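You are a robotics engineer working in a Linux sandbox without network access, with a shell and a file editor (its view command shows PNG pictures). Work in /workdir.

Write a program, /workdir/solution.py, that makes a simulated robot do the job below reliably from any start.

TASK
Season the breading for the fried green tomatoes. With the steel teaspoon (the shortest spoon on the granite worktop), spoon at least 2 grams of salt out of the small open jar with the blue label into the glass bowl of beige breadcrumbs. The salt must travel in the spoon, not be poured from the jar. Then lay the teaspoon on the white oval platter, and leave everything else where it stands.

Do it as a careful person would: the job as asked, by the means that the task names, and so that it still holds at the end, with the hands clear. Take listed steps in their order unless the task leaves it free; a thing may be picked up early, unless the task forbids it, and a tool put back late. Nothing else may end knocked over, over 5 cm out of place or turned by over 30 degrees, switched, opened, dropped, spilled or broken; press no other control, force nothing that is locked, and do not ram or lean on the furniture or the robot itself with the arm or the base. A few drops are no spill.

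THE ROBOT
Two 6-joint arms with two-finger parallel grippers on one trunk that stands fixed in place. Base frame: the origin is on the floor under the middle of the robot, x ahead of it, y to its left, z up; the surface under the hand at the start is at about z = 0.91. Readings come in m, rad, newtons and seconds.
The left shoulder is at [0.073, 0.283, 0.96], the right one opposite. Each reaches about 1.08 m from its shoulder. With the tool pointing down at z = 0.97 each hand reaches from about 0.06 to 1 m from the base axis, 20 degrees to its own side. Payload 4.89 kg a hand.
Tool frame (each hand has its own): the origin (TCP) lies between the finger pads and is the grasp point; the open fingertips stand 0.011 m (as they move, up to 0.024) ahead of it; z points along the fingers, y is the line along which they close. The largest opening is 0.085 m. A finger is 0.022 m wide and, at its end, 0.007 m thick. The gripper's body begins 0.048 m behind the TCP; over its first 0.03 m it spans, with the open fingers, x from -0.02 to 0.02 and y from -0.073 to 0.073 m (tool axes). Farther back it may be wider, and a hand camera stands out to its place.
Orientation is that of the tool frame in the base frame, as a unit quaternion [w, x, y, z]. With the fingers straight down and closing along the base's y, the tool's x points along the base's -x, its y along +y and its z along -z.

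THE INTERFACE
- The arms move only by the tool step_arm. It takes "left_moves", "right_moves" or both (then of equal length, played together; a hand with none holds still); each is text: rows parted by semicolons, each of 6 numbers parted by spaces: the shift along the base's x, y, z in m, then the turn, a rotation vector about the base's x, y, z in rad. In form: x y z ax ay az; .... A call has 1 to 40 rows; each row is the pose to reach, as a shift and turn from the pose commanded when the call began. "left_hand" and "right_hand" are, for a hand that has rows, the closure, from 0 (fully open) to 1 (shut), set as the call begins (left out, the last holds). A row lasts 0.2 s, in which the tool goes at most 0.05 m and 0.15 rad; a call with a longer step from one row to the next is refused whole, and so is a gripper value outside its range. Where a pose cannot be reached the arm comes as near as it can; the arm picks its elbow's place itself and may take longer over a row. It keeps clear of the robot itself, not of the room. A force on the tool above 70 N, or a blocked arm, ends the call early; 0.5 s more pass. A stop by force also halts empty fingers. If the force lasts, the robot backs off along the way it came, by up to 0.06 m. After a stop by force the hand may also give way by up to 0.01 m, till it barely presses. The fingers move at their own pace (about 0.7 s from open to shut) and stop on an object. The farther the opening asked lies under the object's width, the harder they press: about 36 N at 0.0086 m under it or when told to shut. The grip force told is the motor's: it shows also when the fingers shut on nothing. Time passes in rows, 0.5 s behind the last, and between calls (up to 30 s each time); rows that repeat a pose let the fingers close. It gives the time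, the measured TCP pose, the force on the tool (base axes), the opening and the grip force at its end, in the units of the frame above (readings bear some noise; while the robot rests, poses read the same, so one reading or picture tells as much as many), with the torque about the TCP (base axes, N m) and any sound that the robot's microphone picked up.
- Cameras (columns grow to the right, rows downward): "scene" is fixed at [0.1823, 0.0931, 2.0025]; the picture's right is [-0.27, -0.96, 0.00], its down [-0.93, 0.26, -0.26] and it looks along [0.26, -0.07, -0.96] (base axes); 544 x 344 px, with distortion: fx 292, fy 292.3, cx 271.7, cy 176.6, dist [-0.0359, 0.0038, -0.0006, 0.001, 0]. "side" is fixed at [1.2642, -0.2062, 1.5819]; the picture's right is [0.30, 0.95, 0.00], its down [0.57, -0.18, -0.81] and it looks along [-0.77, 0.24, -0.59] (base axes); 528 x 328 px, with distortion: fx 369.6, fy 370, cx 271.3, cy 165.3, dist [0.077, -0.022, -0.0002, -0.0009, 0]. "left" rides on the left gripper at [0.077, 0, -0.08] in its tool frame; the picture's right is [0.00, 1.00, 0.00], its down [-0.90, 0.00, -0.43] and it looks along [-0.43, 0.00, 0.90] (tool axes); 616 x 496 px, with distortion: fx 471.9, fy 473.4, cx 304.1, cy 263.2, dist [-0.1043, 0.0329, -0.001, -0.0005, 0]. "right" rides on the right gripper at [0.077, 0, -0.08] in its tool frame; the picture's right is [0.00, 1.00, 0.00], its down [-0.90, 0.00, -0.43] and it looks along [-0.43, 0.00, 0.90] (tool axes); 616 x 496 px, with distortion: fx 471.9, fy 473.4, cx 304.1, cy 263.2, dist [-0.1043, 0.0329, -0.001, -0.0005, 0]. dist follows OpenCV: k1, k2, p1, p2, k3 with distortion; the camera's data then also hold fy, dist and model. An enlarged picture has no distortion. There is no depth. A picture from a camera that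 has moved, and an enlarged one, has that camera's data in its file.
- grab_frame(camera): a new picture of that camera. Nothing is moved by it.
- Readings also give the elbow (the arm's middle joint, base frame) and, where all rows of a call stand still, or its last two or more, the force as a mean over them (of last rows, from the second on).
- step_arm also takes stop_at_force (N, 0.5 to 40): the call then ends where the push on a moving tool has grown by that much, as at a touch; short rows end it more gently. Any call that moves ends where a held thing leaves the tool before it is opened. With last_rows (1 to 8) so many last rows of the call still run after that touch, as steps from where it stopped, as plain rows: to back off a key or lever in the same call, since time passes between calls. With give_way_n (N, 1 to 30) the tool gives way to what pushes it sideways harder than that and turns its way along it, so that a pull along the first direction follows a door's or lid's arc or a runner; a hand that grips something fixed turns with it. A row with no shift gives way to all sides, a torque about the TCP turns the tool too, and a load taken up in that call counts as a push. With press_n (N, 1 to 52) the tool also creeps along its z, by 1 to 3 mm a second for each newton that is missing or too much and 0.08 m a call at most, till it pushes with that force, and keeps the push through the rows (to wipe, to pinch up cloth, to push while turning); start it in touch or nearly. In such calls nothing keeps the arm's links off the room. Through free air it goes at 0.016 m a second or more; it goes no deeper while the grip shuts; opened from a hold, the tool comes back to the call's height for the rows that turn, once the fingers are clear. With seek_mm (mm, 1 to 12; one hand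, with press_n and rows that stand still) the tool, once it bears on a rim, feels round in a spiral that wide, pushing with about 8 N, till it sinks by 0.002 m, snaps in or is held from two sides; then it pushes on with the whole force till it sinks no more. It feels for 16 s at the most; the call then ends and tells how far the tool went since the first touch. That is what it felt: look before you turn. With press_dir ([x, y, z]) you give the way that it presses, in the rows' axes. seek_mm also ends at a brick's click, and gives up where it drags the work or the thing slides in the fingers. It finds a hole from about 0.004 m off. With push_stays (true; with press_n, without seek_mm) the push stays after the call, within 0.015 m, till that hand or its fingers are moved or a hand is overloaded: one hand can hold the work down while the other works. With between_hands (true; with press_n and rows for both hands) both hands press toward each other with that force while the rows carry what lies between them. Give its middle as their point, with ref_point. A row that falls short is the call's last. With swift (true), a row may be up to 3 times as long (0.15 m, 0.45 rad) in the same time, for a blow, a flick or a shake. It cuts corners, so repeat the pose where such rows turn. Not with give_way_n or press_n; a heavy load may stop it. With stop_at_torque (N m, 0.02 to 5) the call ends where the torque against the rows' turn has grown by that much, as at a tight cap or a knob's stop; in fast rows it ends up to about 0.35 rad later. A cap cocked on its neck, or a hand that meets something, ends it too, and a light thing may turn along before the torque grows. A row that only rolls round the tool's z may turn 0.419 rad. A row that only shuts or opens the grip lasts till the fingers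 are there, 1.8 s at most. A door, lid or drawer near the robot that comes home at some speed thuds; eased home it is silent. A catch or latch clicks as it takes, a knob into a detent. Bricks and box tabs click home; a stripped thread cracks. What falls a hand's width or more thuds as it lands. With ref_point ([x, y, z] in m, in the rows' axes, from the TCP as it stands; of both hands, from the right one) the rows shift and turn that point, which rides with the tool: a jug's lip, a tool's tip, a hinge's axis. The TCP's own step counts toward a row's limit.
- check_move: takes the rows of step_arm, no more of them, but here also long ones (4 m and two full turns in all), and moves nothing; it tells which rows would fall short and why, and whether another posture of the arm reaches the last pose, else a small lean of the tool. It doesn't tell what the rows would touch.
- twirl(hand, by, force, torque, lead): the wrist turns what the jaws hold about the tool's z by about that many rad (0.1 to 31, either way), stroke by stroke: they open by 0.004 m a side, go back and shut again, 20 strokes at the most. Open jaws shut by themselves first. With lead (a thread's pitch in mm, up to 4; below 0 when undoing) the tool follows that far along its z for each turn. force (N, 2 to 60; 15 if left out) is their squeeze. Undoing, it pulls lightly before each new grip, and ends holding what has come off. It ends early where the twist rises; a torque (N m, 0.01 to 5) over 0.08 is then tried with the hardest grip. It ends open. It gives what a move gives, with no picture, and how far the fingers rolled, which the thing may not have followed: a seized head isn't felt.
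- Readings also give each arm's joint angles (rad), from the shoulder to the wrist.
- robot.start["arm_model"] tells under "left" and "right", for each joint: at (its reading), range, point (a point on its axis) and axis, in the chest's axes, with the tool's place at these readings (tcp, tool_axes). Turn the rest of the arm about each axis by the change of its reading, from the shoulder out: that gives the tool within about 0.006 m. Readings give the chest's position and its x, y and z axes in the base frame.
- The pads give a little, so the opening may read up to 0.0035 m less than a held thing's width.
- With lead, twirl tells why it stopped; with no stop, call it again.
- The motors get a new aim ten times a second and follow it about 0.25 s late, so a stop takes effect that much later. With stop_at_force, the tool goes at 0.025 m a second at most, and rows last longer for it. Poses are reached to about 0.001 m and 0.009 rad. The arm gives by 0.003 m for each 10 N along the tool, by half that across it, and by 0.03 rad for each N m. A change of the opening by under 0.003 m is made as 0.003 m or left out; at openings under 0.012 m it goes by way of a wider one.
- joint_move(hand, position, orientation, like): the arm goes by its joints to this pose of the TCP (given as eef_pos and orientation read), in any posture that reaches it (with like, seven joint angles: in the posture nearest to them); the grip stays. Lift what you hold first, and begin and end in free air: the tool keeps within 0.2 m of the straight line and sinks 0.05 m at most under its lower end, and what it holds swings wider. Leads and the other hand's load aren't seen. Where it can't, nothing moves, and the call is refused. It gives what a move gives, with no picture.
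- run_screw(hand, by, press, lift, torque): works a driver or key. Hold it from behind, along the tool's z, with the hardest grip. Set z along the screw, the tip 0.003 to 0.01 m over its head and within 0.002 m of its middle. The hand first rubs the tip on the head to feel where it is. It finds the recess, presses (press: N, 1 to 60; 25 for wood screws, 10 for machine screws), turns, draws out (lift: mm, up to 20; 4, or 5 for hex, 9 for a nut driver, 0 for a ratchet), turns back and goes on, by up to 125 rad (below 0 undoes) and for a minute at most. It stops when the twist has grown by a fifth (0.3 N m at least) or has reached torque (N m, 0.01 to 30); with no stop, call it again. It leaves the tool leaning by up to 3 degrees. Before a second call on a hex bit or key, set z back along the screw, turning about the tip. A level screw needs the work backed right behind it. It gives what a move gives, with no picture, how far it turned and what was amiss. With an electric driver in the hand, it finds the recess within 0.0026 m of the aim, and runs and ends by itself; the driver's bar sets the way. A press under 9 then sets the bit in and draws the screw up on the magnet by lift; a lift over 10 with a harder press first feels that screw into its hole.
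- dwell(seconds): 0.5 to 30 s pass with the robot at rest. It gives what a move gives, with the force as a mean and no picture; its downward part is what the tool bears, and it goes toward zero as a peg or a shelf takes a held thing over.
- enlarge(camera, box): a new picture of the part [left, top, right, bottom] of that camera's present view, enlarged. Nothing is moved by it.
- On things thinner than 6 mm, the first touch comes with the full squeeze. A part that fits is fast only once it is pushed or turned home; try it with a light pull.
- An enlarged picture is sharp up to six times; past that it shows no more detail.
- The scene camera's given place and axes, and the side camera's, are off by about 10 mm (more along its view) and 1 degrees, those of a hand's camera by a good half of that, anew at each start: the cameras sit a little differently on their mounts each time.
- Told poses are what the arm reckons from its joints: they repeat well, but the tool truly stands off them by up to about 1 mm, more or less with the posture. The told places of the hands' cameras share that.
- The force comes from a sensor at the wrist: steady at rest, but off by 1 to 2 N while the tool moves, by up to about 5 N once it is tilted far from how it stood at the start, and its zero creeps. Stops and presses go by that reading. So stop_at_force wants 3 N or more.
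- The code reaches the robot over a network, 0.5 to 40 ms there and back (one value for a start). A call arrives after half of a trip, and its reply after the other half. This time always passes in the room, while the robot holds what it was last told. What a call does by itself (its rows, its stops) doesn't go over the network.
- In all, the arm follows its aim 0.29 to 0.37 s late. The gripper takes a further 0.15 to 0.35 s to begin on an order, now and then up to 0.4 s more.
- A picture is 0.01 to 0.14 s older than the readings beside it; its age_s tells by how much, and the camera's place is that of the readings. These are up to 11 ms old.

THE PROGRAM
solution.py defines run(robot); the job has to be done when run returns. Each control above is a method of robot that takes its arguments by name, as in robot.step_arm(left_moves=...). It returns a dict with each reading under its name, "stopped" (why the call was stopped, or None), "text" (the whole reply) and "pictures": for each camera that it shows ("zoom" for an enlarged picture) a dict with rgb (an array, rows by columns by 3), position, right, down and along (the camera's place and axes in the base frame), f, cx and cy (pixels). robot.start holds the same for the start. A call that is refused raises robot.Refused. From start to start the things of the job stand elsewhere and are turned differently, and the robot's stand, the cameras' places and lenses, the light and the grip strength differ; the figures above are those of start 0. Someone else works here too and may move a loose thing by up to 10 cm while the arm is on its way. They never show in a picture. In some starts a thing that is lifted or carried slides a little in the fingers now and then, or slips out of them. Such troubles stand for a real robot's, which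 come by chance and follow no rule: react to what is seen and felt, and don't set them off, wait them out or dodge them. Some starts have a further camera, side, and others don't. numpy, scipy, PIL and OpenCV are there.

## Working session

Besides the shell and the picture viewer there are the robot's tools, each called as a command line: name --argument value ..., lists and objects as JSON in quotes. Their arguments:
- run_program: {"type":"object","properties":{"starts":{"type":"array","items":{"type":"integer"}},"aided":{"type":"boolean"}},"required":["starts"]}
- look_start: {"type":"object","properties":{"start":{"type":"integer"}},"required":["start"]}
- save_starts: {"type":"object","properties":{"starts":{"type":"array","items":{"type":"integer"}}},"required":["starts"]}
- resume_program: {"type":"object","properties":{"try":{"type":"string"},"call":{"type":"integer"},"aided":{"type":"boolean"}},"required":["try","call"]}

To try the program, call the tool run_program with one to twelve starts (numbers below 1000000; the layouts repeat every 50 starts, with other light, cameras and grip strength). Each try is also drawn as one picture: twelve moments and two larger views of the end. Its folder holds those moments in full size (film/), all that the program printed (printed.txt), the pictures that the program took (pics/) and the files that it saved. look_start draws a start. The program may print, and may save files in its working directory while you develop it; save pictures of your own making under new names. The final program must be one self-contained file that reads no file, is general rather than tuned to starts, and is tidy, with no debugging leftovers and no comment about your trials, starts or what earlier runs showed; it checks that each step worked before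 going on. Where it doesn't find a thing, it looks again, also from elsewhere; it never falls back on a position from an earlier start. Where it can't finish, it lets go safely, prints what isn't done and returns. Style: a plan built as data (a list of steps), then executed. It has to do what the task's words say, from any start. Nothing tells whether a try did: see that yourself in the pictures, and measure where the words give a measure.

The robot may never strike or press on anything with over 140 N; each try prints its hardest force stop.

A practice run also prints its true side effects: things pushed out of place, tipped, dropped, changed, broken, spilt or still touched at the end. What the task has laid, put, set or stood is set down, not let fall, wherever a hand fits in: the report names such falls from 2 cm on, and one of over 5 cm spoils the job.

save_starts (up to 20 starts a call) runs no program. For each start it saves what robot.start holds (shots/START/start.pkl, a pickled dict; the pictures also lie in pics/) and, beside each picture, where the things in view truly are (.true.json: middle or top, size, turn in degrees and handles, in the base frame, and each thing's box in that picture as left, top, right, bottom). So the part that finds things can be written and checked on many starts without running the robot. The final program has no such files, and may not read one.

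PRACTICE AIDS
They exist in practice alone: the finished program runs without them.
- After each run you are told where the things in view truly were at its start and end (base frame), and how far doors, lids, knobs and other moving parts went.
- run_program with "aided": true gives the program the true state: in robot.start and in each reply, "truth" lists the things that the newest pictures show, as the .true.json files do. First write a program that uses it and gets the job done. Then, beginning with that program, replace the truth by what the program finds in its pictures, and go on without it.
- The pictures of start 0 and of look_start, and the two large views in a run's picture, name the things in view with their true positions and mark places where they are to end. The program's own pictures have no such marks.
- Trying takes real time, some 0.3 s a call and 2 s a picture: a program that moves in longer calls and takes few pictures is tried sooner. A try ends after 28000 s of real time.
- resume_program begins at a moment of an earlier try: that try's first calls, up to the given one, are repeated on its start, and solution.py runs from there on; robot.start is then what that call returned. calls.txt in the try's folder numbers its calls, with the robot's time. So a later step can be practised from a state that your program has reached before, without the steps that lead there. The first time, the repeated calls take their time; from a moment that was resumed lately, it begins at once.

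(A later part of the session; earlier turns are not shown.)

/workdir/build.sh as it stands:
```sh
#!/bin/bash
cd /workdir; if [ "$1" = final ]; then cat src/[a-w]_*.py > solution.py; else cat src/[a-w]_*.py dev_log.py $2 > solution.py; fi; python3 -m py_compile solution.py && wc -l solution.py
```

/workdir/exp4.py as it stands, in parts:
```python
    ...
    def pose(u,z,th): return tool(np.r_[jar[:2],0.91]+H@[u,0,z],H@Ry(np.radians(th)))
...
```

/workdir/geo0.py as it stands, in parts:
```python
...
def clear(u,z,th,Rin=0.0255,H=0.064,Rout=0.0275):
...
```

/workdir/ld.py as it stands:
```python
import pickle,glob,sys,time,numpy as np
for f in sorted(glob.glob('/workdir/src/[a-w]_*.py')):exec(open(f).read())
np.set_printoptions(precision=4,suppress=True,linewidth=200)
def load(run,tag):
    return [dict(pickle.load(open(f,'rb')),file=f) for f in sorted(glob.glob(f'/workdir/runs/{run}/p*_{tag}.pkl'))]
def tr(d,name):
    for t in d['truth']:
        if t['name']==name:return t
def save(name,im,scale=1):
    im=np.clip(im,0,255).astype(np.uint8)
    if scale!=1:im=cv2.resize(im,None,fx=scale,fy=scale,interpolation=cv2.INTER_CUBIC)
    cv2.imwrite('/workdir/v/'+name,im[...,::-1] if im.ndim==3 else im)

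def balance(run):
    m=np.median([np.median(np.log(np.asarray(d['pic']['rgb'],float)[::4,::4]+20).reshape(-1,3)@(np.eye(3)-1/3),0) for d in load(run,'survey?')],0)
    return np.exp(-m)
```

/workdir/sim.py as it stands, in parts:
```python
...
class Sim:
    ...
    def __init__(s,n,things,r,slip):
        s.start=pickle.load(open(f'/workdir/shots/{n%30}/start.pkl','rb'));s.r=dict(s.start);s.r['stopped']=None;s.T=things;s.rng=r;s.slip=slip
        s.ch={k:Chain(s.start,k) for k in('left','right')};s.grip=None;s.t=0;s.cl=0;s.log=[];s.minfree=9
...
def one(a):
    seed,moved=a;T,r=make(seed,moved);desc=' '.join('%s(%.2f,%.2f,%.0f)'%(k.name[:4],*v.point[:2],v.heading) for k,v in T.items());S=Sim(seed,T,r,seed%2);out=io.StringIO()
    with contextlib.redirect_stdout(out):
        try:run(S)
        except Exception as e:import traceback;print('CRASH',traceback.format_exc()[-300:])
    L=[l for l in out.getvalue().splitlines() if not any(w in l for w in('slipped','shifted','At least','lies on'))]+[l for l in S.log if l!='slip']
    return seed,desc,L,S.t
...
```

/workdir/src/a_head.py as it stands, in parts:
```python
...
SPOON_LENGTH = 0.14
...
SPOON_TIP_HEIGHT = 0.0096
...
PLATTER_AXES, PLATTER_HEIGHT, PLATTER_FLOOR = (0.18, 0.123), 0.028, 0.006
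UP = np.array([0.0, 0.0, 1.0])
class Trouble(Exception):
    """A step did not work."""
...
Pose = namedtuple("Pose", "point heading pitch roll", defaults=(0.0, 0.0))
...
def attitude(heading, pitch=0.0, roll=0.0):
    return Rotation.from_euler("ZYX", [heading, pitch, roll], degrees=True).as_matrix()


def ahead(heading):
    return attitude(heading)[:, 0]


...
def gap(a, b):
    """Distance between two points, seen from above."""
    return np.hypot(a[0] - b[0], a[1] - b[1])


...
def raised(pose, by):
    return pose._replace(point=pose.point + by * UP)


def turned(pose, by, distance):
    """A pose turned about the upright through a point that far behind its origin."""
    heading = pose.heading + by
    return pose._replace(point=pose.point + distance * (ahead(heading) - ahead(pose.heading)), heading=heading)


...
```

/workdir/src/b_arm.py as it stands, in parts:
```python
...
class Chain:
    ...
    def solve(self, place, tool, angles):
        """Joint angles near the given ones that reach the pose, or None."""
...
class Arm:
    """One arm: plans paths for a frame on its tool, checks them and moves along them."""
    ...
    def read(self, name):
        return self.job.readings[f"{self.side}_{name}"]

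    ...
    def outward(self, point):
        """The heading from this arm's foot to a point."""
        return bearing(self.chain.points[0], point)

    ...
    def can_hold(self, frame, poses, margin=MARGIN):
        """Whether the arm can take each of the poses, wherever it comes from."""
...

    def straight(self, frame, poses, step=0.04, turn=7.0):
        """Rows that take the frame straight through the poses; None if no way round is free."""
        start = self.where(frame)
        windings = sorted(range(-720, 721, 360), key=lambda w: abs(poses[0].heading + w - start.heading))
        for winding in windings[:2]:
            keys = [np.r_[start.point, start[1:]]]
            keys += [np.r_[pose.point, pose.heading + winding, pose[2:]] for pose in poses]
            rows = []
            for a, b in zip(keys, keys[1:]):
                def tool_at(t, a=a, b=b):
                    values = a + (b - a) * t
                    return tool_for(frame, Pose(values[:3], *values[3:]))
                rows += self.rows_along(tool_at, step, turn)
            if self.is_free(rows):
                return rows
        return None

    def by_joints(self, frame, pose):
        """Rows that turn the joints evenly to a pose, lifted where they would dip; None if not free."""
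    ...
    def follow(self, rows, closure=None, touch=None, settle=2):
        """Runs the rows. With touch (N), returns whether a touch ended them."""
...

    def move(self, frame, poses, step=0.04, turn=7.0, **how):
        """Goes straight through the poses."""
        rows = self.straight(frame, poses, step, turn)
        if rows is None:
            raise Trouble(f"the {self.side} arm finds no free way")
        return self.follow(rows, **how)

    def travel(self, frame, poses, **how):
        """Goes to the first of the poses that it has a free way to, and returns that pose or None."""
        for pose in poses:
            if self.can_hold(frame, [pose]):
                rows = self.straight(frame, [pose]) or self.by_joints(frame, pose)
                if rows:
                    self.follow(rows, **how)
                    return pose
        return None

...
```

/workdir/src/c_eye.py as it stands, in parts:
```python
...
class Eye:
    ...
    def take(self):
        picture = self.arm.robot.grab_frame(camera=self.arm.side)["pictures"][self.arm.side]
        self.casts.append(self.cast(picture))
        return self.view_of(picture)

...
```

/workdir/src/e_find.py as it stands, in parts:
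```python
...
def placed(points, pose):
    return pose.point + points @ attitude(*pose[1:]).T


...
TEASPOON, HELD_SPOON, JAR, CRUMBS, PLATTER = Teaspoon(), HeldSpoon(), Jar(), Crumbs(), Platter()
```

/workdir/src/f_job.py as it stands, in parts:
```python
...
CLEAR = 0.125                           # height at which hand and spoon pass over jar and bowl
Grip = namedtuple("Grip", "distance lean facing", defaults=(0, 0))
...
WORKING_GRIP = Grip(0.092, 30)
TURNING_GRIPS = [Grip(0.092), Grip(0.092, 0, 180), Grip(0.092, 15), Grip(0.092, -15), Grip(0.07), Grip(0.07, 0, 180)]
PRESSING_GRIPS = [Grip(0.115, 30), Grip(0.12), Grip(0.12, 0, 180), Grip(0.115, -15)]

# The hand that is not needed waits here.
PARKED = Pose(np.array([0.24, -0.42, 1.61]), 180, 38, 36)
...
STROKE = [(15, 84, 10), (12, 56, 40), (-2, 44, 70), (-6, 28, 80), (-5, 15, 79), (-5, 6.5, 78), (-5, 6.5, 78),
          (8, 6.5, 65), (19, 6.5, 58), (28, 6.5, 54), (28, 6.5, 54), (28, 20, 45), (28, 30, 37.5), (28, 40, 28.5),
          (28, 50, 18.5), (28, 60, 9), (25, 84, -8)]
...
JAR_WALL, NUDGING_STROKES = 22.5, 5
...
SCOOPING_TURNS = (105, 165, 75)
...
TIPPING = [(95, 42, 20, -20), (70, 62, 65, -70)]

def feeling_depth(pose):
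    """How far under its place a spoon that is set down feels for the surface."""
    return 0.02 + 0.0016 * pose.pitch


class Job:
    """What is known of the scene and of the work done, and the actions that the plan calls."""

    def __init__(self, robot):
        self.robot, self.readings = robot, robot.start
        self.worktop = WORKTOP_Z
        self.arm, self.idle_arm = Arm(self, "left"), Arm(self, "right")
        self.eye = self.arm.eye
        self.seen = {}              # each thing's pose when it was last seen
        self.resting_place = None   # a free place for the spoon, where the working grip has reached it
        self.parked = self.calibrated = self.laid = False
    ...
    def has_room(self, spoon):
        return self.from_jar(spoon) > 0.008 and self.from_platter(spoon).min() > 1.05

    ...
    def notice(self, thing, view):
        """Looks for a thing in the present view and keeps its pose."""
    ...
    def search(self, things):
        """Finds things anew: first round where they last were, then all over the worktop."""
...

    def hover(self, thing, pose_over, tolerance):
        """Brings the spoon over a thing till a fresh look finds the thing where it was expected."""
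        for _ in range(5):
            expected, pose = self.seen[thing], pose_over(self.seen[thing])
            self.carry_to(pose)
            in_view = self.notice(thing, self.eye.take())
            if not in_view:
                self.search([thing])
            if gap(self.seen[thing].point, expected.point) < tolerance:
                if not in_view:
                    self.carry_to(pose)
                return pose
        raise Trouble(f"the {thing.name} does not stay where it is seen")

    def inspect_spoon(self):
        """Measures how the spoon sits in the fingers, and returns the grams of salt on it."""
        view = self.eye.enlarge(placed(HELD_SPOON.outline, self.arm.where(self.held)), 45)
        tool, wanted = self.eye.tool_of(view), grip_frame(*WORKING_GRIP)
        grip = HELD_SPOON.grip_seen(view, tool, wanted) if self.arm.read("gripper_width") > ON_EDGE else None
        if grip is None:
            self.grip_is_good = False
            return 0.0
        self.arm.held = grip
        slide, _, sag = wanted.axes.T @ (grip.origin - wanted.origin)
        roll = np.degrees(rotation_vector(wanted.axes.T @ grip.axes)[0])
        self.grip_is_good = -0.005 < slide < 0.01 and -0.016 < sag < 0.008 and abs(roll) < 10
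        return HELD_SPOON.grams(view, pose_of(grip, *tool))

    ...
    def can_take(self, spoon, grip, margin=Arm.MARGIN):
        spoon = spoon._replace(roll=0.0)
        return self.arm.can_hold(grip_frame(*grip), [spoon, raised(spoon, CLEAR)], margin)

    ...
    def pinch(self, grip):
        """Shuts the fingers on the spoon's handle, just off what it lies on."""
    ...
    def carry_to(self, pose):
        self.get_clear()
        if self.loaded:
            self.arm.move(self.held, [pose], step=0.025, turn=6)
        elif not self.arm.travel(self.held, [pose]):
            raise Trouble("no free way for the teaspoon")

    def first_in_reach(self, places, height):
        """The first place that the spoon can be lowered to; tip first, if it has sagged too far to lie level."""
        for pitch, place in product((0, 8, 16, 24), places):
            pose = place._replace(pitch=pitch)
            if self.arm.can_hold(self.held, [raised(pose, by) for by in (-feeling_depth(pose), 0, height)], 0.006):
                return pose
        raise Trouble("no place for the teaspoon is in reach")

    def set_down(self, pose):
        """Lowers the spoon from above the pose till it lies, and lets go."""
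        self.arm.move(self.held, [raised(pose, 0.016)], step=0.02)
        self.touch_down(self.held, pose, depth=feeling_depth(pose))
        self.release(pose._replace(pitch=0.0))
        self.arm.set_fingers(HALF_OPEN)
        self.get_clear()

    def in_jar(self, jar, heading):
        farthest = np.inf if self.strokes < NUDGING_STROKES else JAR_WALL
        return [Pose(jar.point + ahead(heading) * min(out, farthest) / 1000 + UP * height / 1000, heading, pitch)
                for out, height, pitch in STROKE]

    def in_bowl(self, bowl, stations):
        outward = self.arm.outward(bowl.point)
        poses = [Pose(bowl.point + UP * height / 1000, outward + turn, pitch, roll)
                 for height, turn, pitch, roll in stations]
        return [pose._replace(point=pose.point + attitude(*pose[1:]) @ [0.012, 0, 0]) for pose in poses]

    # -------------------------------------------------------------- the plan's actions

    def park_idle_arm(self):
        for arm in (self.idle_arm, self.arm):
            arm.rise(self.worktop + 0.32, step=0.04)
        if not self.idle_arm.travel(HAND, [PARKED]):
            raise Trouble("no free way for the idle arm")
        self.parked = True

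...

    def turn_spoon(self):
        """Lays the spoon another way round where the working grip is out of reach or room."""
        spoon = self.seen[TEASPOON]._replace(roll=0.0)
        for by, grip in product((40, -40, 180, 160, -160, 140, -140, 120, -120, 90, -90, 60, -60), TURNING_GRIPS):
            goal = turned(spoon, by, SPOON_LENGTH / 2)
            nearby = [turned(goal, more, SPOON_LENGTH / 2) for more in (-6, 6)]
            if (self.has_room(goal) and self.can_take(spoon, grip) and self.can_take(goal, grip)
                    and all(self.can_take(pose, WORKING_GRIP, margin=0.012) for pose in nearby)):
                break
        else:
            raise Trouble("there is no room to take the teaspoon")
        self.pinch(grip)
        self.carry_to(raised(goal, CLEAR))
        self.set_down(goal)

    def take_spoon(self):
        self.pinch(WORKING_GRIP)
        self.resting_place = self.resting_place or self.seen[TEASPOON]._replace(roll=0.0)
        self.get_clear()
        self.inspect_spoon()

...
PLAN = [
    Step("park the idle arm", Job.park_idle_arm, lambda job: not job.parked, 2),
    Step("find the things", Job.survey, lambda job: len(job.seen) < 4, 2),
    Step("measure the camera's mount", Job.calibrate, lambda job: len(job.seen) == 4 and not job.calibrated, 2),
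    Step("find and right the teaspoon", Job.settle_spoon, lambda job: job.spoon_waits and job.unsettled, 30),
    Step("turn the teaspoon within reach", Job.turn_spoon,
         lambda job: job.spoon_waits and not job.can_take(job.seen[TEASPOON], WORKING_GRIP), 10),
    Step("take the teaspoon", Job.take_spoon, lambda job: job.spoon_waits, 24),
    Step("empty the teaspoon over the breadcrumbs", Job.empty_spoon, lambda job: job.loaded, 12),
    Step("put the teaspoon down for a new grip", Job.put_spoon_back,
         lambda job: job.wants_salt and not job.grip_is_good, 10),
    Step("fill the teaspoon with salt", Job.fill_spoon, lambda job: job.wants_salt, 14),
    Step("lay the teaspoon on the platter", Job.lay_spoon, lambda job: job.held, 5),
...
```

```bash
cd /workdir && cat > dbg.py <<'E'
exec(open('/workdir/sim.py').read().split("if __name__")[0])
import traceback
why=[]
def is_free(self, rows):
    angles = self.angles()
    low, high = np.minimum(self.chain.low, angles) - 0.02, np.maximum(self.chain.high, angles) + 0.02
    room = min(self.MARGIN, self.room(*self.tool(), angles)) - 0.002
    for i,(place, tool) in enumerate(rows):
        reached = self.chain.solve(place, tool, angles)
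        if reached is None or np.abs(reached - angles).max() > 0.5:why.append(f'row {i}/{len(rows)} no solve {place.round(2)} from {angles.round(2)}');return False
        angles = reached
        if (angles < low).any() or (angles > high).any():why.append(f'row {i}/{len(rows)} limit {angles.round(2)} {place.round(2)}');return False
        if self.room(place, tool, angles) < room:why.append(f'row {i}/{len(rows)} room {self.room(place, tool, angles):.3f} {place.round(2)} {angles.round(2)}');return False
    why.clear();return True
Arm.is_free=is_free
done=[]
def tinit(self,msg):
    Exception.__init__(self,msg)
    if not any(w in msg for w in('slipped','shifted')) and not done:
        done.append(1);j=CUR[0];print(msg,'@',[f'{f.name}:{f.lineno}' for f in traceback.extract_stack()[-5:-1]],'slid',j.robot.grip and np.round([j.robot.slid,j.robot.sag],3),file=sys.stderr);print('   ',*why[-2:],sep='\n    ',file=sys.stderr)
Trouble.__init__=tinit
CUR=[0];_i2=Job.__init__
def init2(self,robot):CUR[0]=self;_i2(self,robot)
Job.__init__=init2
for s in sys.argv[2:]:done.clear();print(one((int(s),int(sys.argv[1])))[:2],flush=True)
E
export OMP_NUM_THREADS=1; python3 dbg.py 0 5 11 31
```

```text
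(5, 'bowl(0.87,0.18,0) plat(0.34,0.32,87) salt(0.43,0.01,0) teas(0.38,-0.23,-33)')
(11, 'bowl(0.82,0.08,0) plat(0.30,0.23,84) salt(0.39,-0.04,0) teas(0.22,-0.16,-155)')
(31, 'bowl(0.82,0.18,0) plat(0.32,0.33,90) salt(0.48,-0.02,0) teas(0.22,-0.05,-162)')the left arm finds no free way @ ['one:87', 'run:395', 'empty_spoon:340', 'move:221'] slid [0.03  0.024]
   
    row 19/20 room 0.001 [0.84 0.18 1.04] [ 0.01  0.54  1.46  2.62  1.17 -1.15]
    row 2/73 limit [ 0.15  0.47  1.65  2.97  1.65 -3.05] [0.81 0.19 1.05]
the left arm finds no free way @ ['pinch:69', 'pinch:203', 'touch_down:197', 'move:221'] slid None
   
    row 20/24 room 0.001 [ 0.3  -0.12  0.93] [0.72 0.36 1.74 1.88 1.09 1.11]
    row 429/588 limit [ 1.12  0.07  2.35  2.94  1.63 -3.05] [ 0.17 -0.08  0.93]
the left arm finds no free way @ ['one:87', 'run:395', 'empty_spoon:340', 'move:221'] slid [0.03  0.019]
   
    row 19/20 room 0.001 [0.79 0.19 1.04] [-0.02  0.44  1.64  2.72  1.09 -1.17]
    row 2/73 limit [ 0.16  0.36  1.78  2.93  1.63 -3.06] [0.75 0.19 1.05]
```

```bash
cd /workdir && python3 - <<'E'
p='src/b_arm.py';s=open(p).read()
s=s.replace('''    def is_free(self, rows):''','''    def is_free(self, rows, margin=MARGIN):''')
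s=s.replace("room = min(self.MARGIN, self.room(","room = min(margin, self.room(")
s=s.replace('''    def straight(self, frame, poses, step=0.04, turn=7.0):''','''    def straight(self, frame, poses, step=0.04, turn=7.0, margin=MARGIN):''')
s=s.replace('''        windings = sorted(range(-720, 721, 360), key=lambda w: abs(poses[0].heading + w - start.heading))
        for winding in windings[:2]:
''','''        swings = {winding: abs(poses[0].heading + winding - start.heading) for winding in range(-720, 721, 360)}
        for winding in sorted((winding for winding in swings if swings[winding] < 300), key=swings.get):
''')
s=s.replace('''            if self.is_free(rows):
                return rows
        return None

    def by_joints''','''            if self.is_free(rows, margin):
                return rows
        return None

    def by_joints''')
old=s[s.index("    def move(self"):s.index("    def travel(")]
new='''    def move(self, frame, poses, step=0.04, turn=7.0, touch=None, **how):
        """Goes straight through the poses. A move that feels for a touch is aimed past what is in its way."""
        rows = self.straight(frame, poses, step, turn, -np.inf if touch else self.MARGIN)
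        if rows is None:
            raise Trouble(f"the {self.side} arm finds no free way")
        return self.follow(rows, touch=touch, **how)

'''
s=s.replace(old,new);open(p,'w').write(s)

p='src/f_job.py';s=open(p).read()
s=s.replace('''

def feeling_depth(pose):
    """How far under its place a spoon that is set down feels for the surface."""
    return 0.02 + 0.0016 * pose.pitch
''','')
s=s.replace("depth=feeling_depth(pose))","depth=0.02 + 0.0016 * pose.pitch)")
old=s[s.index("    def first_in_reach("):s.index("    def set_down(")]
new='''    def first_way(self, ways, margin=0.008):
        """The first of several lists of poses that the spoon can be taken through."""
        for poses in ways:
            if self.arm.can_hold(self.held, poses, margin):
                return poses
        raise Trouble("the teaspoon cannot be brought there")

    def way_down(self, places, height):
        """Over and on the first place in reach; tip first, if the spoon has sagged too far to lie level."""
        poses = (place._replace(pitch=pitch) for pitch, place in product((0, 8, 16, 24), places))
        return self.first_way([raised(pose, height), pose] for pose in poses)

'''
s=s.replace(old,new)
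old=s[s.index("    def in_jar("):s.index("    # -------------------------------------------------------------- the plan's actions")]
new='''    def way_through(self, jar):
        """Beside the jar, then the stroke through it."""
        def stroke(turn):
            heading = self.arm.outward(jar.point) + turn
            farthest = np.inf if self.strokes < NUDGING_STROKES else JAR_WALL
            return [Pose(jar.point + attitude(heading) @ [min(out, farthest), side, height] / 1000, heading, pitch)
                    for out, side, height, pitch in STROKE]

        turns = sorted(range(60, 211, 15), key=lambda turn: abs(turn - SCOOPING_TURNS[self.strokes % 3]))
        return self.first_way(map(stroke, turns), margin=-0.01)

    def way_over(self, bowl):
        """Level over the crumbs, then tipped out; a little higher where the hand would meet the rim."""
        def tipping(more, lift):
            heading = self.arm.outward(bowl.point) + more
            poses = [Pose(bowl.point + UP * (height + lift) / 1000, heading + turn, pitch, roll)
                     for height, turn, pitch, roll in TIPPING]
            return [pose._replace(point=placed(np.array([0.012, 0, 0]), pose)) for pose in poses]

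        return self.first_way(tipping(more, lift) for more in (0, -15, 15, -30, 30) for lift in (0, 10, 20, 30))

'''
s=s.replace(old,new)
open(p,'w').write(s)
E
grep -n "" src/f_job.py | sed -n '18,36p;232,252p;300,372p'
```

```text
18:LOOKOUTS = [(0.36, 0.22), (0.76, 0.14), (0.38, -0.14), (0.62, -0.08), (0.36, -0.34), (0.42, 0.48), (0.72, 0.42),
19:            (0.42, 0.04)]
20:
21:# The way of the spoon's tip through the jar: ahead of its axis (mm), over the worktop (mm), pitch. It goes down
22:# to the floor, across it and up the far wall, which keeps the salt on the spoon while that comes level.
23:STROKE = [(15, 84, 10), (12, 56, 40), (-2, 44, 70), (-6, 28, 80), (-5, 15, 79), (-5, 6.5, 78), (-5, 6.5, 78),
24:          (8, 6.5, 65), (19, 6.5, 58), (28, 6.5, 54), (28, 6.5, 54), (28, 20, 45), (28, 30, 37.5), (28, 40, 28.5),
25:          (28, 50, 18.5), (28, 60, 9), (25, 84, -8)]
26:# The wall is this near (mm), so the tip stays on it and nudges the jar a little. After so many strokes it stops short.
27:JAR_WALL, NUDGING_STROKES = 22.5, 5
28:# A stroke leaves a hollow, so one after another takes these headings past the arm's own.
29:SCOOPING_TURNS = (105, 165, 75)
30:# With the tip here, the camera sees spoon and jar side by side.
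31:BESIDE_JAR = np.array([0.04, 0.058, CLEAR])
32:# The tip's way over the middle of the crumbs: over the worktop (mm), heading past the arm's own, pitch, roll.
33:OVER_BOWL = (130, 32, -8, 0)
34:TIPPING = [(95, 42, 20, -20), (70, 62, 65, -70)]
35:
36:
232:        self.get_clear()
233:
234:    def way_through(self, jar):
235:        """Beside the jar, then the stroke through it."""
236:        def stroke(turn):
237:            heading = self.arm.outward(jar.point) + turn
238:            farthest = np.inf if self.strokes < NUDGING_STROKES else JAR_WALL
239:            return [Pose(jar.point + attitude(heading) @ [min(out, farthest), side, height] / 1000, heading, pitch)
240:                    for out, side, height, pitch in STROKE]
241:
242:        turns = sorted(range(60, 211, 15), key=lambda turn: abs(turn - SCOOPING_TURNS[self.strokes % 3]))
243:        return self.first_way(map(stroke, turns), margin=-0.01)
244:
245:    def way_over(self, bowl):
246:        """Level over the crumbs, then tipped out; a little higher where the hand would meet the rim."""
247:        def tipping(more, lift):
248:            heading = self.arm.outward(bowl.point) + more
249:            poses = [Pose(bowl.point + UP * (height + lift) / 1000, heading + turn, pitch, roll)
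250:                     for height, turn, pitch, roll in TIPPING]
251:            return [pose._replace(point=placed(np.array([0.012, 0, 0]), pose)) for pose in poses]
252:
300:        for by, grip in product((40, -40, 180, 160, -160, 140, -140, 120, -120, 90, -90, 60, -60), TURNING_GRIPS):
301:            goal = turned(spoon, by, SPOON_LENGTH / 2)
302:            nearby = [turned(goal, more, SPOON_LENGTH / 2) for more in (-6, 6)]
303:            if (self.has_room(goal) and self.can_take(spoon, grip) and self.can_take(goal, grip)
304:                    and all(self.can_take(pose, WORKING_GRIP, margin=0.012) for pose in nearby)):
305:                break
306:        else:
307:            raise Trouble("there is no room to take the teaspoon")
308:        self.pinch(grip)
309:        self.carry_to(raised(goal, CLEAR))
310:        self.set_down(goal)
311:
312:    def take_spoon(self):
313:        self.pinch(WORKING_GRIP)
314:        self.resting_place = self.resting_place or self.seen[TEASPOON]._replace(roll=0.0)
315:        self.get_clear()
316:        self.inspect_spoon()
317:
318:    def put_spoon_back(self):
319:        place = self.resting_place or self.seen[TEASPOON]._replace(roll=0.0)
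320:        shifts = [(0, 0, 0), (0, -0.05, 0), (0.05, 0, 0), (0, 0.05, 0), (0, -0.1, 0)]
321:        places = [place._replace(point=place.point + shift) for shift in shifts]
322:        pose = self.first_in_reach([place for place in places if self.has_room(place)] or places, CLEAR)
323:        self.carry_to(raised(pose, CLEAR))
324:        self.set_down(pose)
325:
326:    def fill_spoon(self):
327:        def beside(jar):
328:            for turn in sorted(range(60, 211, 15), key=lambda turn: abs(turn - SCOOPING_TURNS[self.strokes % 3])):
329:                heading = self.arm.outward(jar.point) + turn
330:                poses = [Pose(jar.point + attitude(heading) @ BESIDE_JAR, heading)]
331:                if self.arm.can_hold(self.held, poses + self.in_jar(jar, heading), -0.01):
332:                    return poses[0]
333:            raise Trouble("the jar is out of reach")
334:
335:        pose = self.hover(JAR, beside, 0.01)
336:        self.inspect_spoon()
337:        if not self.grip_is_good:
338:            raise Trouble("the teaspoon has shifted in the fingers")
339:        stroke = self.in_jar(self.seen[JAR], pose.heading)
340:        self.dipping, self.strokes = True, self.strokes + 1
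341:        self.arm.move(self.held, stroke + [pose._replace(pitch=stroke[-1].pitch)], step=0.028, turn=8)
342:        self.dipping, self.loaded = False, True
343:        self.inspect_spoon()
344:
345:    def empty_spoon(self):
346:        self.hover(CRUMBS, lambda bowl: self.in_bowl(bowl, [OVER_BOWL])[0], 0.015)
347:        before = self.inspect_spoon()
348:        poses = self.in_bowl(self.seen[CRUMBS], TIPPING + TIPPING[:1] + [OVER_BOWL])
349:        self.arm.move(self.held, poses[:2], step=0.02, turn=6, settle=3)
350:        self.loaded, self.added = False, self.added + before
351:        self.arm.move(self.held, poses[2:])
352:        self.added -= min(before, self.inspect_spoon())
353:
354:    def lay_spoon(self):
355:        def place_on(platter):
356:            rest = platter.point + UP * (PLATTER_FLOOR + SPOON_TIP_HEIGHT)
357:            places = [Pose(rest + shift * ahead(platter.heading) + SPOON_LENGTH / 2 * ahead(heading), heading)
358:                      for heading in platter.heading + np.array([0, 180, 30, 210, -30, 150, 60, 240, -60, 120])
359:                      for shift in (0, 0.03, -0.03)]
360:            return self.first_in_reach(places, 0.24)
361:
362:        self.hover(PLATTER, lambda platter: raised(place_on(platter), 0.24), 0.015)
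363:        self.inspect_spoon()
364:        self.set_down(place_on(self.seen[PLATTER]))
365:        self.search([PLATTER, TEASPOON])
366:        self.unsettled, self.laid = False, self.from_platter(self.seen[TEASPOON]).max() < 0.9
367:
368:    def let_go(self):
369:        """Leaves things safe: the spoon laid down, the hand up."""
370:        for action in (self.put_spoon_back, self.get_clear) if self.held else (self.get_clear,):
371:            try:
372:                action()
```

```bash
cd /workdir && python3 - <<'E'
p='src/f_job.py';s=open(p).read()
old=s[s.index("# The way of the spoon's tip through"):s.index("\n\nclass Job:")]
new='''# With the spoon's tip here, the camera sees spoon and jar side by side.
BESIDE_JAR = np.array([0.04, 0.058, CLEAR])
# The tip's way through the jar: ahead of its axis (mm), over the worktop (mm), pitch. It goes down to the
# floor, across it and up the far wall, which keeps the salt on the spoon while that comes level.
STROKE = [(15, 84, 10), (12, 56, 40), (-2, 44, 70), (-6, 28, 80), (-5, 15, 79), (-5, 6.5, 78), (-5, 6.5, 78),
          (8, 6.5, 65), (19, 6.5, 58), (28, 6.5, 54), (28, 6.5, 54), (28, 20, 45), (28, 30, 37.5), (28, 40, 28.5),
          (28, 50, 18.5), (28, 60, 9), (25, 84, -8)]
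# The wall is nearer than that (mm), so the tip stays on it and nudges the jar; but only for so many strokes.
JAR_WALL, NUDGING_STROKES = 22.5, 5
# A stroke leaves a hollow, so one after another takes these headings past the arm's own.
SCOOPING_TURNS = (105, 165, 75)
# The tip's way over the middle of the crumbs: over the worktop (mm), heading past the arm's own, pitch, roll.
TIPPING = [(130, 32, -8, 0), (95, 42, 20, -20), (70, 62, 65, -70)]
'''
s=s.replace(old,new)
old=s[s.index("    def way_through("):s.index("    def way_over(")]
new='''    def way_through(self, jar):
        """From beside the jar through the salt, and back beside it."""
        def stroke(turn):
            heading = self.arm.outward(jar.point) + turn
            farthest = np.inf if self.strokes < NUDGING_STROKES else JAR_WALL
            beside = Pose(jar.point + attitude(heading) @ BESIDE_JAR, heading)
            poses = [Pose(jar.point + (ahead(heading) * min(out, farthest) + UP * height) / 1000, heading, pitch)
                     for out, height, pitch in STROKE]
            return [beside, *poses, beside._replace(pitch=poses[-1].pitch)]

        turns = sorted(range(60, 211, 15), key=lambda turn: abs(turn - SCOOPING_TURNS[self.strokes % 3]))
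        return self.first_way(map(stroke, turns), margin=-0.01)

'''
s=s.replace(old,new)
s=s.replace('''    # -------------------------------------------------------------- the plan's actions''','''    def way_onto(self, platter):
        """From high enough to see the platter down to its middle."""
        rest = platter.point + UP * (PLATTER_FLOOR + SPOON_TIP_HEIGHT)
        places = [Pose(rest + shift * ahead(platter.heading) + SPOON_LENGTH / 2 * ahead(heading), heading)
                  for heading in platter.heading + np.array([0, 180, 30, 210, -30, 150, 60, 240, -60, 120])
                  for shift in (0, 0.03, -0.03)]
        return self.way_down(places, 0.24)

    # -------------------------------------------------------------- the plan's actions''')
old=s[s.index("        pose = self.first_in_reach([place"):s.index("        self.search([PLATTER, TEASPOON])")]
new='''        over, pose = self.way_down([place for place in places if self.has_room(place)] or places, CLEAR)
        self.carry_to(over)
        self.set_down(pose)

    def fill_spoon(self):
        self.hover(JAR, self.way_through, 0.01)
        self.inspect_spoon()
        if not self.grip_is_good:
            raise Trouble("the teaspoon has shifted in the fingers")
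        poses = self.way_through(self.seen[JAR])
        self.dipping, self.strokes = True, self.strokes + 1
        self.arm.move(self.held, poses, step=0.028, turn=8)
        self.dipping, self.loaded = False, True

    def empty_spoon(self):
        self.hover(CRUMBS, self.way_over, 0.015)
        before = self.inspect_spoon()
        poses = self.way_over(self.seen[CRUMBS])
        self.arm.move(self.held, poses, step=0.02, turn=6, settle=3)
        self.loaded, self.added = False, self.added + before
        self.arm.move(self.held, poses[-2::-1])
        self.added -= min(before, self.inspect_spoon())

    def lay_spoon(self):
        self.hover(PLATTER, self.way_onto, 0.015)
        self.inspect_spoon()
        over, pose = self.way_onto(self.seen[PLATTER])
        self.carry_to(over)
        self.set_down(pose)
'''
s=s.replace(old,new)
s=s.replace("self.dipping, self.loaded = False, True\n","self.dipping, self.loaded = False, True\n        self.inspect_spoon()\n")
old=s[s.index("    def hover("):s.index("    def inspect_spoon")]
new='''    def hover(self, thing, way, tolerance):
        """Brings the spoon to the start of a way till a fresh look finds the thing where it was expected."""
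        for _ in range(5):
            expected, start = self.seen[thing], way(self.seen[thing])[0]
            self.carry_to(start)
            in_view = self.notice(thing, self.eye.take())
            if not in_view:
                self.search([thing])
            if gap(self.seen[thing].point, expected.point) < tolerance:
                if not in_view:
                    self.carry_to(start)
                return
        raise Trouble(f"the {thing.name} does not stay where it is seen")

'''
s=s.replace(old,new)
open(p,'w').write(s)
E
sed -i 's/def is_free(self, rows):/def is_free(self, rows, margin=0.004):/; s/room = min(self.MARGIN,/room = min(margin,/' dbg.py
export OMP_NUM_THREADS=1 OPENBLAS_NUM_THREADS=1; time python3 sim.py 0 400 0
```

```text
179 bowl(0.87,0.18,0) plat(0.33,0.37,86) salt(0.54,-0.01,0) teas(0.45,-0.19,-65) t=671 
     1x Not done: that is less than 2 g.
213 bowl(0.82,0.13,0) plat(0.29,0.25,89) salt(0.43,0.01,0) teas(0.24,-0.14,125) t=583 
     22x take: the fingers missed's handle. | 1x Not done: is not on the platter. | 1x FELL
297 bowl(0.82,0.08,0) plat(0.31,0.19,88) salt(0.39,-0.12,0) teas(0.27,-0.09,143) t=41 
     3x turn within reach: there is no room to take. | 3x take: the left arm finds no free way. | 1x Not done: that is less than 2 g. | 1x Not done: is not on the platter.
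308 bowl(0.82,0.18,0) plat(0.30,0.35,90) salt(0.41,-0.01,0) teas(0.31,-0.01,139) t=129 
     3x turn within reach: there is no room to take.
4 of 400
real	2m45.116s
user	5m26.926s
sys	0m0.518s
```

```bash
cd /workdir && export OMP_NUM_THREADS=1 OPENBLAS_NUM_THREADS=1; cat > dbg2.py <<'E'
exec(open('/workdir/sim.py').read().split("if __name__")[0])
def wrap(st):
    def act(job):
        print(st.action.__name__[:4]+'(t%d,%s)'%(job.robot.t,job.robot.grip and round(job.robot.slid*1000)),end=' ',file=sys.stderr);st.action(job)
    return st._replace(action=act)
PLAN[:]=map(wrap,PLAN)
for s in sys.argv[2:]:one((int(s),int(sys.argv[1])));print(file=sys.stderr)
E
python3 dbg2.py 0 179 213 2>&1 | cut -c1-900; time python3 sim.py 1000 1300 1
```

```text
park(t0,None) surv(t7,None) cali(t18,None) take(t36,None) put_(t55,12) sett(t68,None) take(t71,None) fill(t87,0) put_(t97,7) sett(t117,None) take(t120,None) fill(t136,4) put_(t146,7) sett(t167,None) take(t170,None) sett(t185,None) take(t189,None) fill(t205,0) put_(t215,6) sett(t234,None) take(t237,None) sett(t253,None) take(t257,None) put_(t273,6) sett(t284,None) take(t287,None) sett(t303,None) take(t307,None) sett(t322,None) take(t326,None) sett(t342,None) take(t346,None) fill(t362,5) empt(t381,18) put_(t397,18) sett(t418,None) take(t421,None) put_(t437,7) sett(t448,None) take(t451,None) sett(t466,None) take(t471,None) fill(t486,0) put_(t494,12) sett(t513,None) take(t516,None) fill(t531,0) put_(t539,5) sett(t558,None) take(t561,None) fill(t576,0) put_(t585,9) sett(t603,None) take(t606,None) sett(t621,None) take(t625,None) fill(t641,4) fill(t650,10) fill(t652,10) lay_(t653,10) 
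park(t0,None) surv(t5,None) cali(t15,None) take(t34,None) fill(t50,0) empt(t62,0) put_(t78,7) sett(t93,None) take(t96,None) fill(t111,4) empt(t123,20) lay_(t139,29) sett(t156,None) take(t161,None) sett(t176,None) take(t180,None) sett(t195,None) take(t199,None) sett(t214,None) take(t219,None) sett(t233,None) take(t238,None) sett(t252,None) take(t257,None) sett(t272,None) take(t276,None) sett(t291,None) take(t295,None) sett(t310,None) take(t315,None) sett(t329,None) take(t334,None) sett(t348,None) take(t353,None) sett(t368,None) take(t372,None) sett(t387,None) take(t391,None) sett(t406,None) take(t411,None) sett(t425,None) take(t430,None) sett(t444,None) take(t449,None) sett(t464,None) take(t468,None) sett(t483,None) take(t487,None) sett(t502,None) take(t507,None) sett(t521,None) take(t526,None) sett(t540,None) take(t545,None) sett(t560,None) take(t564,None) sett(t579,None) 
1001 bowl(0.94,0.21,0) plat(0.37,0.23,94) salt(0.43,-0.05,0) teas(0.38,-0.17,47) t=227 
     1x FELL
1060 bowl(0.82,0.18,0) plat(0.32,0.36,89) salt(0.45,-0.05,0) teas(0.42,-0.17,-66) t=139 
     3x turn within reach: there is no room to take.
1064 bowl(0.87,0.08,0) plat(0.35,0.18,85) salt(0.42,-0.19,0) teas(0.37,-0.30,-83) t=45 
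     3x turn within reach: there is no room to take. | 3x take: the left arm finds no free way. | 1x Not done: that is less than 2 g. | 1x Not done: is not on the platter.
1150 bowl(0.82,0.14,0) plat(0.35,0.32,91) salt(0.47,-0.06,0) teas(0.38,-0.03,130) t=42 
     3x turn within reach: there is no room to take. | 3x take: the left arm finds no free way. | 1x Not done: that is less than 2 g. | 1x Not done: is not on the platter.
1215 bowl(0.82,0.08,0) plat(0.32,0.32,90) salt(0.50,-0.09,0) teas(0.29,-0.29,-76) t=246 
     1x FELL
1259 bowl(0.87,0.08,0) plat(0.39,0.18,90) salt(0.42,-0.11,0) teas(0.38,-0.19,-73) t=58 
     3x turn within reach: there is no room to take. | 3x take: the left arm finds no free way. | 1x Not done: that is less than 2 g. | 1x Not done: is not on the platter.
6 of 300
real	2m5.929s
user	4m8.843s
sys	0m0.455s
```

```bash
cd /workdir && python3 - <<'E'
p='src/f_job.py';s=open(p).read()
s=s.replace("TURNING_GRIPS = [Grip(0.092), Grip(0.092, 0, 180), Grip(0.092, 15), Grip(0.092, -15), Grip(0.07), Grip(0.07, 0, 180)]",
"TURNING_GRIPS = [Grip(distance, lean, facing)\n                 for distance in (0.092, 0.07, 0.108, 0.058) for lean in (0, 15, -15) for facing in (0, 180)]")
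s=s.replace('''# The hand that is not needed''','''# Where the spoon has no room, it is laid down this far off; never nearer to the worktop's front edge.
SHIFTS = np.array([(0, 0, 0), (0, -0.05, 0), (0.05, 0, 0), (0, 0.05, 0), (0, -0.1, 0), (0, 0.1, 0)])

# The hand that is not needed''')
old=s[s.index("    def turn_spoon("):s.index("    def take_spoon(")]
new='''    def turn_spoon(self):
        """Lays the spoon another way round where the working grip is out of reach or room."""
        spoon = self.seen[TEASPOON]._replace(roll=0.0)
        grips = [grip for grip in TURNING_GRIPS if self.can_take(spoon, grip)]
        for shift, by in product(SHIFTS, (40, -40, 180, 160, -160, 140, -140, 120, -120, 90, -90, 60, -60, 0)):
            goal = turned(spoon._replace(point=spoon.point + shift), by, SPOON_LENGTH / 2)
            nearby = [turned(goal, more, SPOON_LENGTH / 2) for more in (-6, 6)]
            if self.has_room(goal) and all(self.can_take(pose, WORKING_GRIP, margin=0.012) for pose in nearby):
                if grip := next((grip for grip in grips if self.can_take(goal, grip)), None):
                    self.pinch(grip)
                    self.carry_to(raised(goal, CLEAR))
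                    self.set_down(goal)
                    return
        raise Trouble("there is no room to take the teaspoon")

'''
s=s.replace(old,new)
s=s.replace('''        shifts = [(0, 0, 0), (0, -0.05, 0), (0.05, 0, 0), (0, 0.05, 0), (0, -0.1, 0)]
        places = [place._replace(point=place.point + shift) for shift in shifts]
''','''        places = [place._replace(point=place.point + shift) for shift in SHIFTS]
''')
s=s.replace("job.unsettled, 30)","job.unsettled, 50)").replace("lambda job: job.spoon_waits, 24)","lambda job: job.spoon_waits, 40)").replace("not job.grip_is_good, 10)","not job.grip_is_good, 16)").replace("job.wants_salt, 14)","job.wants_salt, 20)")
open(p,'w').write(s)
E
export OMP_NUM_THREADS=1 OPENBLAS_NUM_THREADS=1; python3 dbg.py 0 297 308 2>&1 | cut -c1-200;  python3 dbg.py 1 1060 1064 1150 1259 2>&1 | cut -c1-200; python3 sim.py 400 600 0
```

```text
there is no room to take the teaspoon @ ['<module>:25', 'one:87', 'run:403', 'turn_spoon:323'] slid None
   
(297, 'bowl(0.82,0.08,0) plat(0.31,0.19,88) salt(0.39,-0.12,0) teas(0.27,-0.09,143)')
there is no room to take the teaspoon @ ['<module>:25', 'one:87', 'run:403', 'turn_spoon:323'] slid None
   
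(308, 'bowl(0.82,0.18,0) plat(0.30,0.35,90) salt(0.41,-0.01,0) teas(0.31,-0.01,139)')
(1060, 'bowl(0.82,0.18,0) plat(0.32,0.36,89) salt(0.45,-0.05,0) teas(0.42,-0.17,-66)')
(1064, 'bowl(0.87,0.08,0) plat(0.35,0.18,85) salt(0.42,-0.19,0) teas(0.37,-0.30,-83)')
there is no room to take the teaspoon @ ['<module>:25', 'one:87', 'run:403', 'turn_spoon:323'] slid None
   
(1150, 'bowl(0.82,0.14,0) plat(0.35,0.32,91) salt(0.47,-0.06,0) teas(0.38,-0.03,130)')
(1259, 'bowl(0.87,0.08,0) plat(0.39,0.18,90) salt(0.42,-0.11,0) teas(0.38,-0.19,-73)')
561 bowl(0.82,0.18,0) plat(0.29,0.27,92) salt(0.49,-0.01,0) teas(0.30,-0.04,144) t=212 
     1x FELL
1 of 200
```

```bash
cd /workdir && ./build.sh dev
```

```text
1269 solution.py
```

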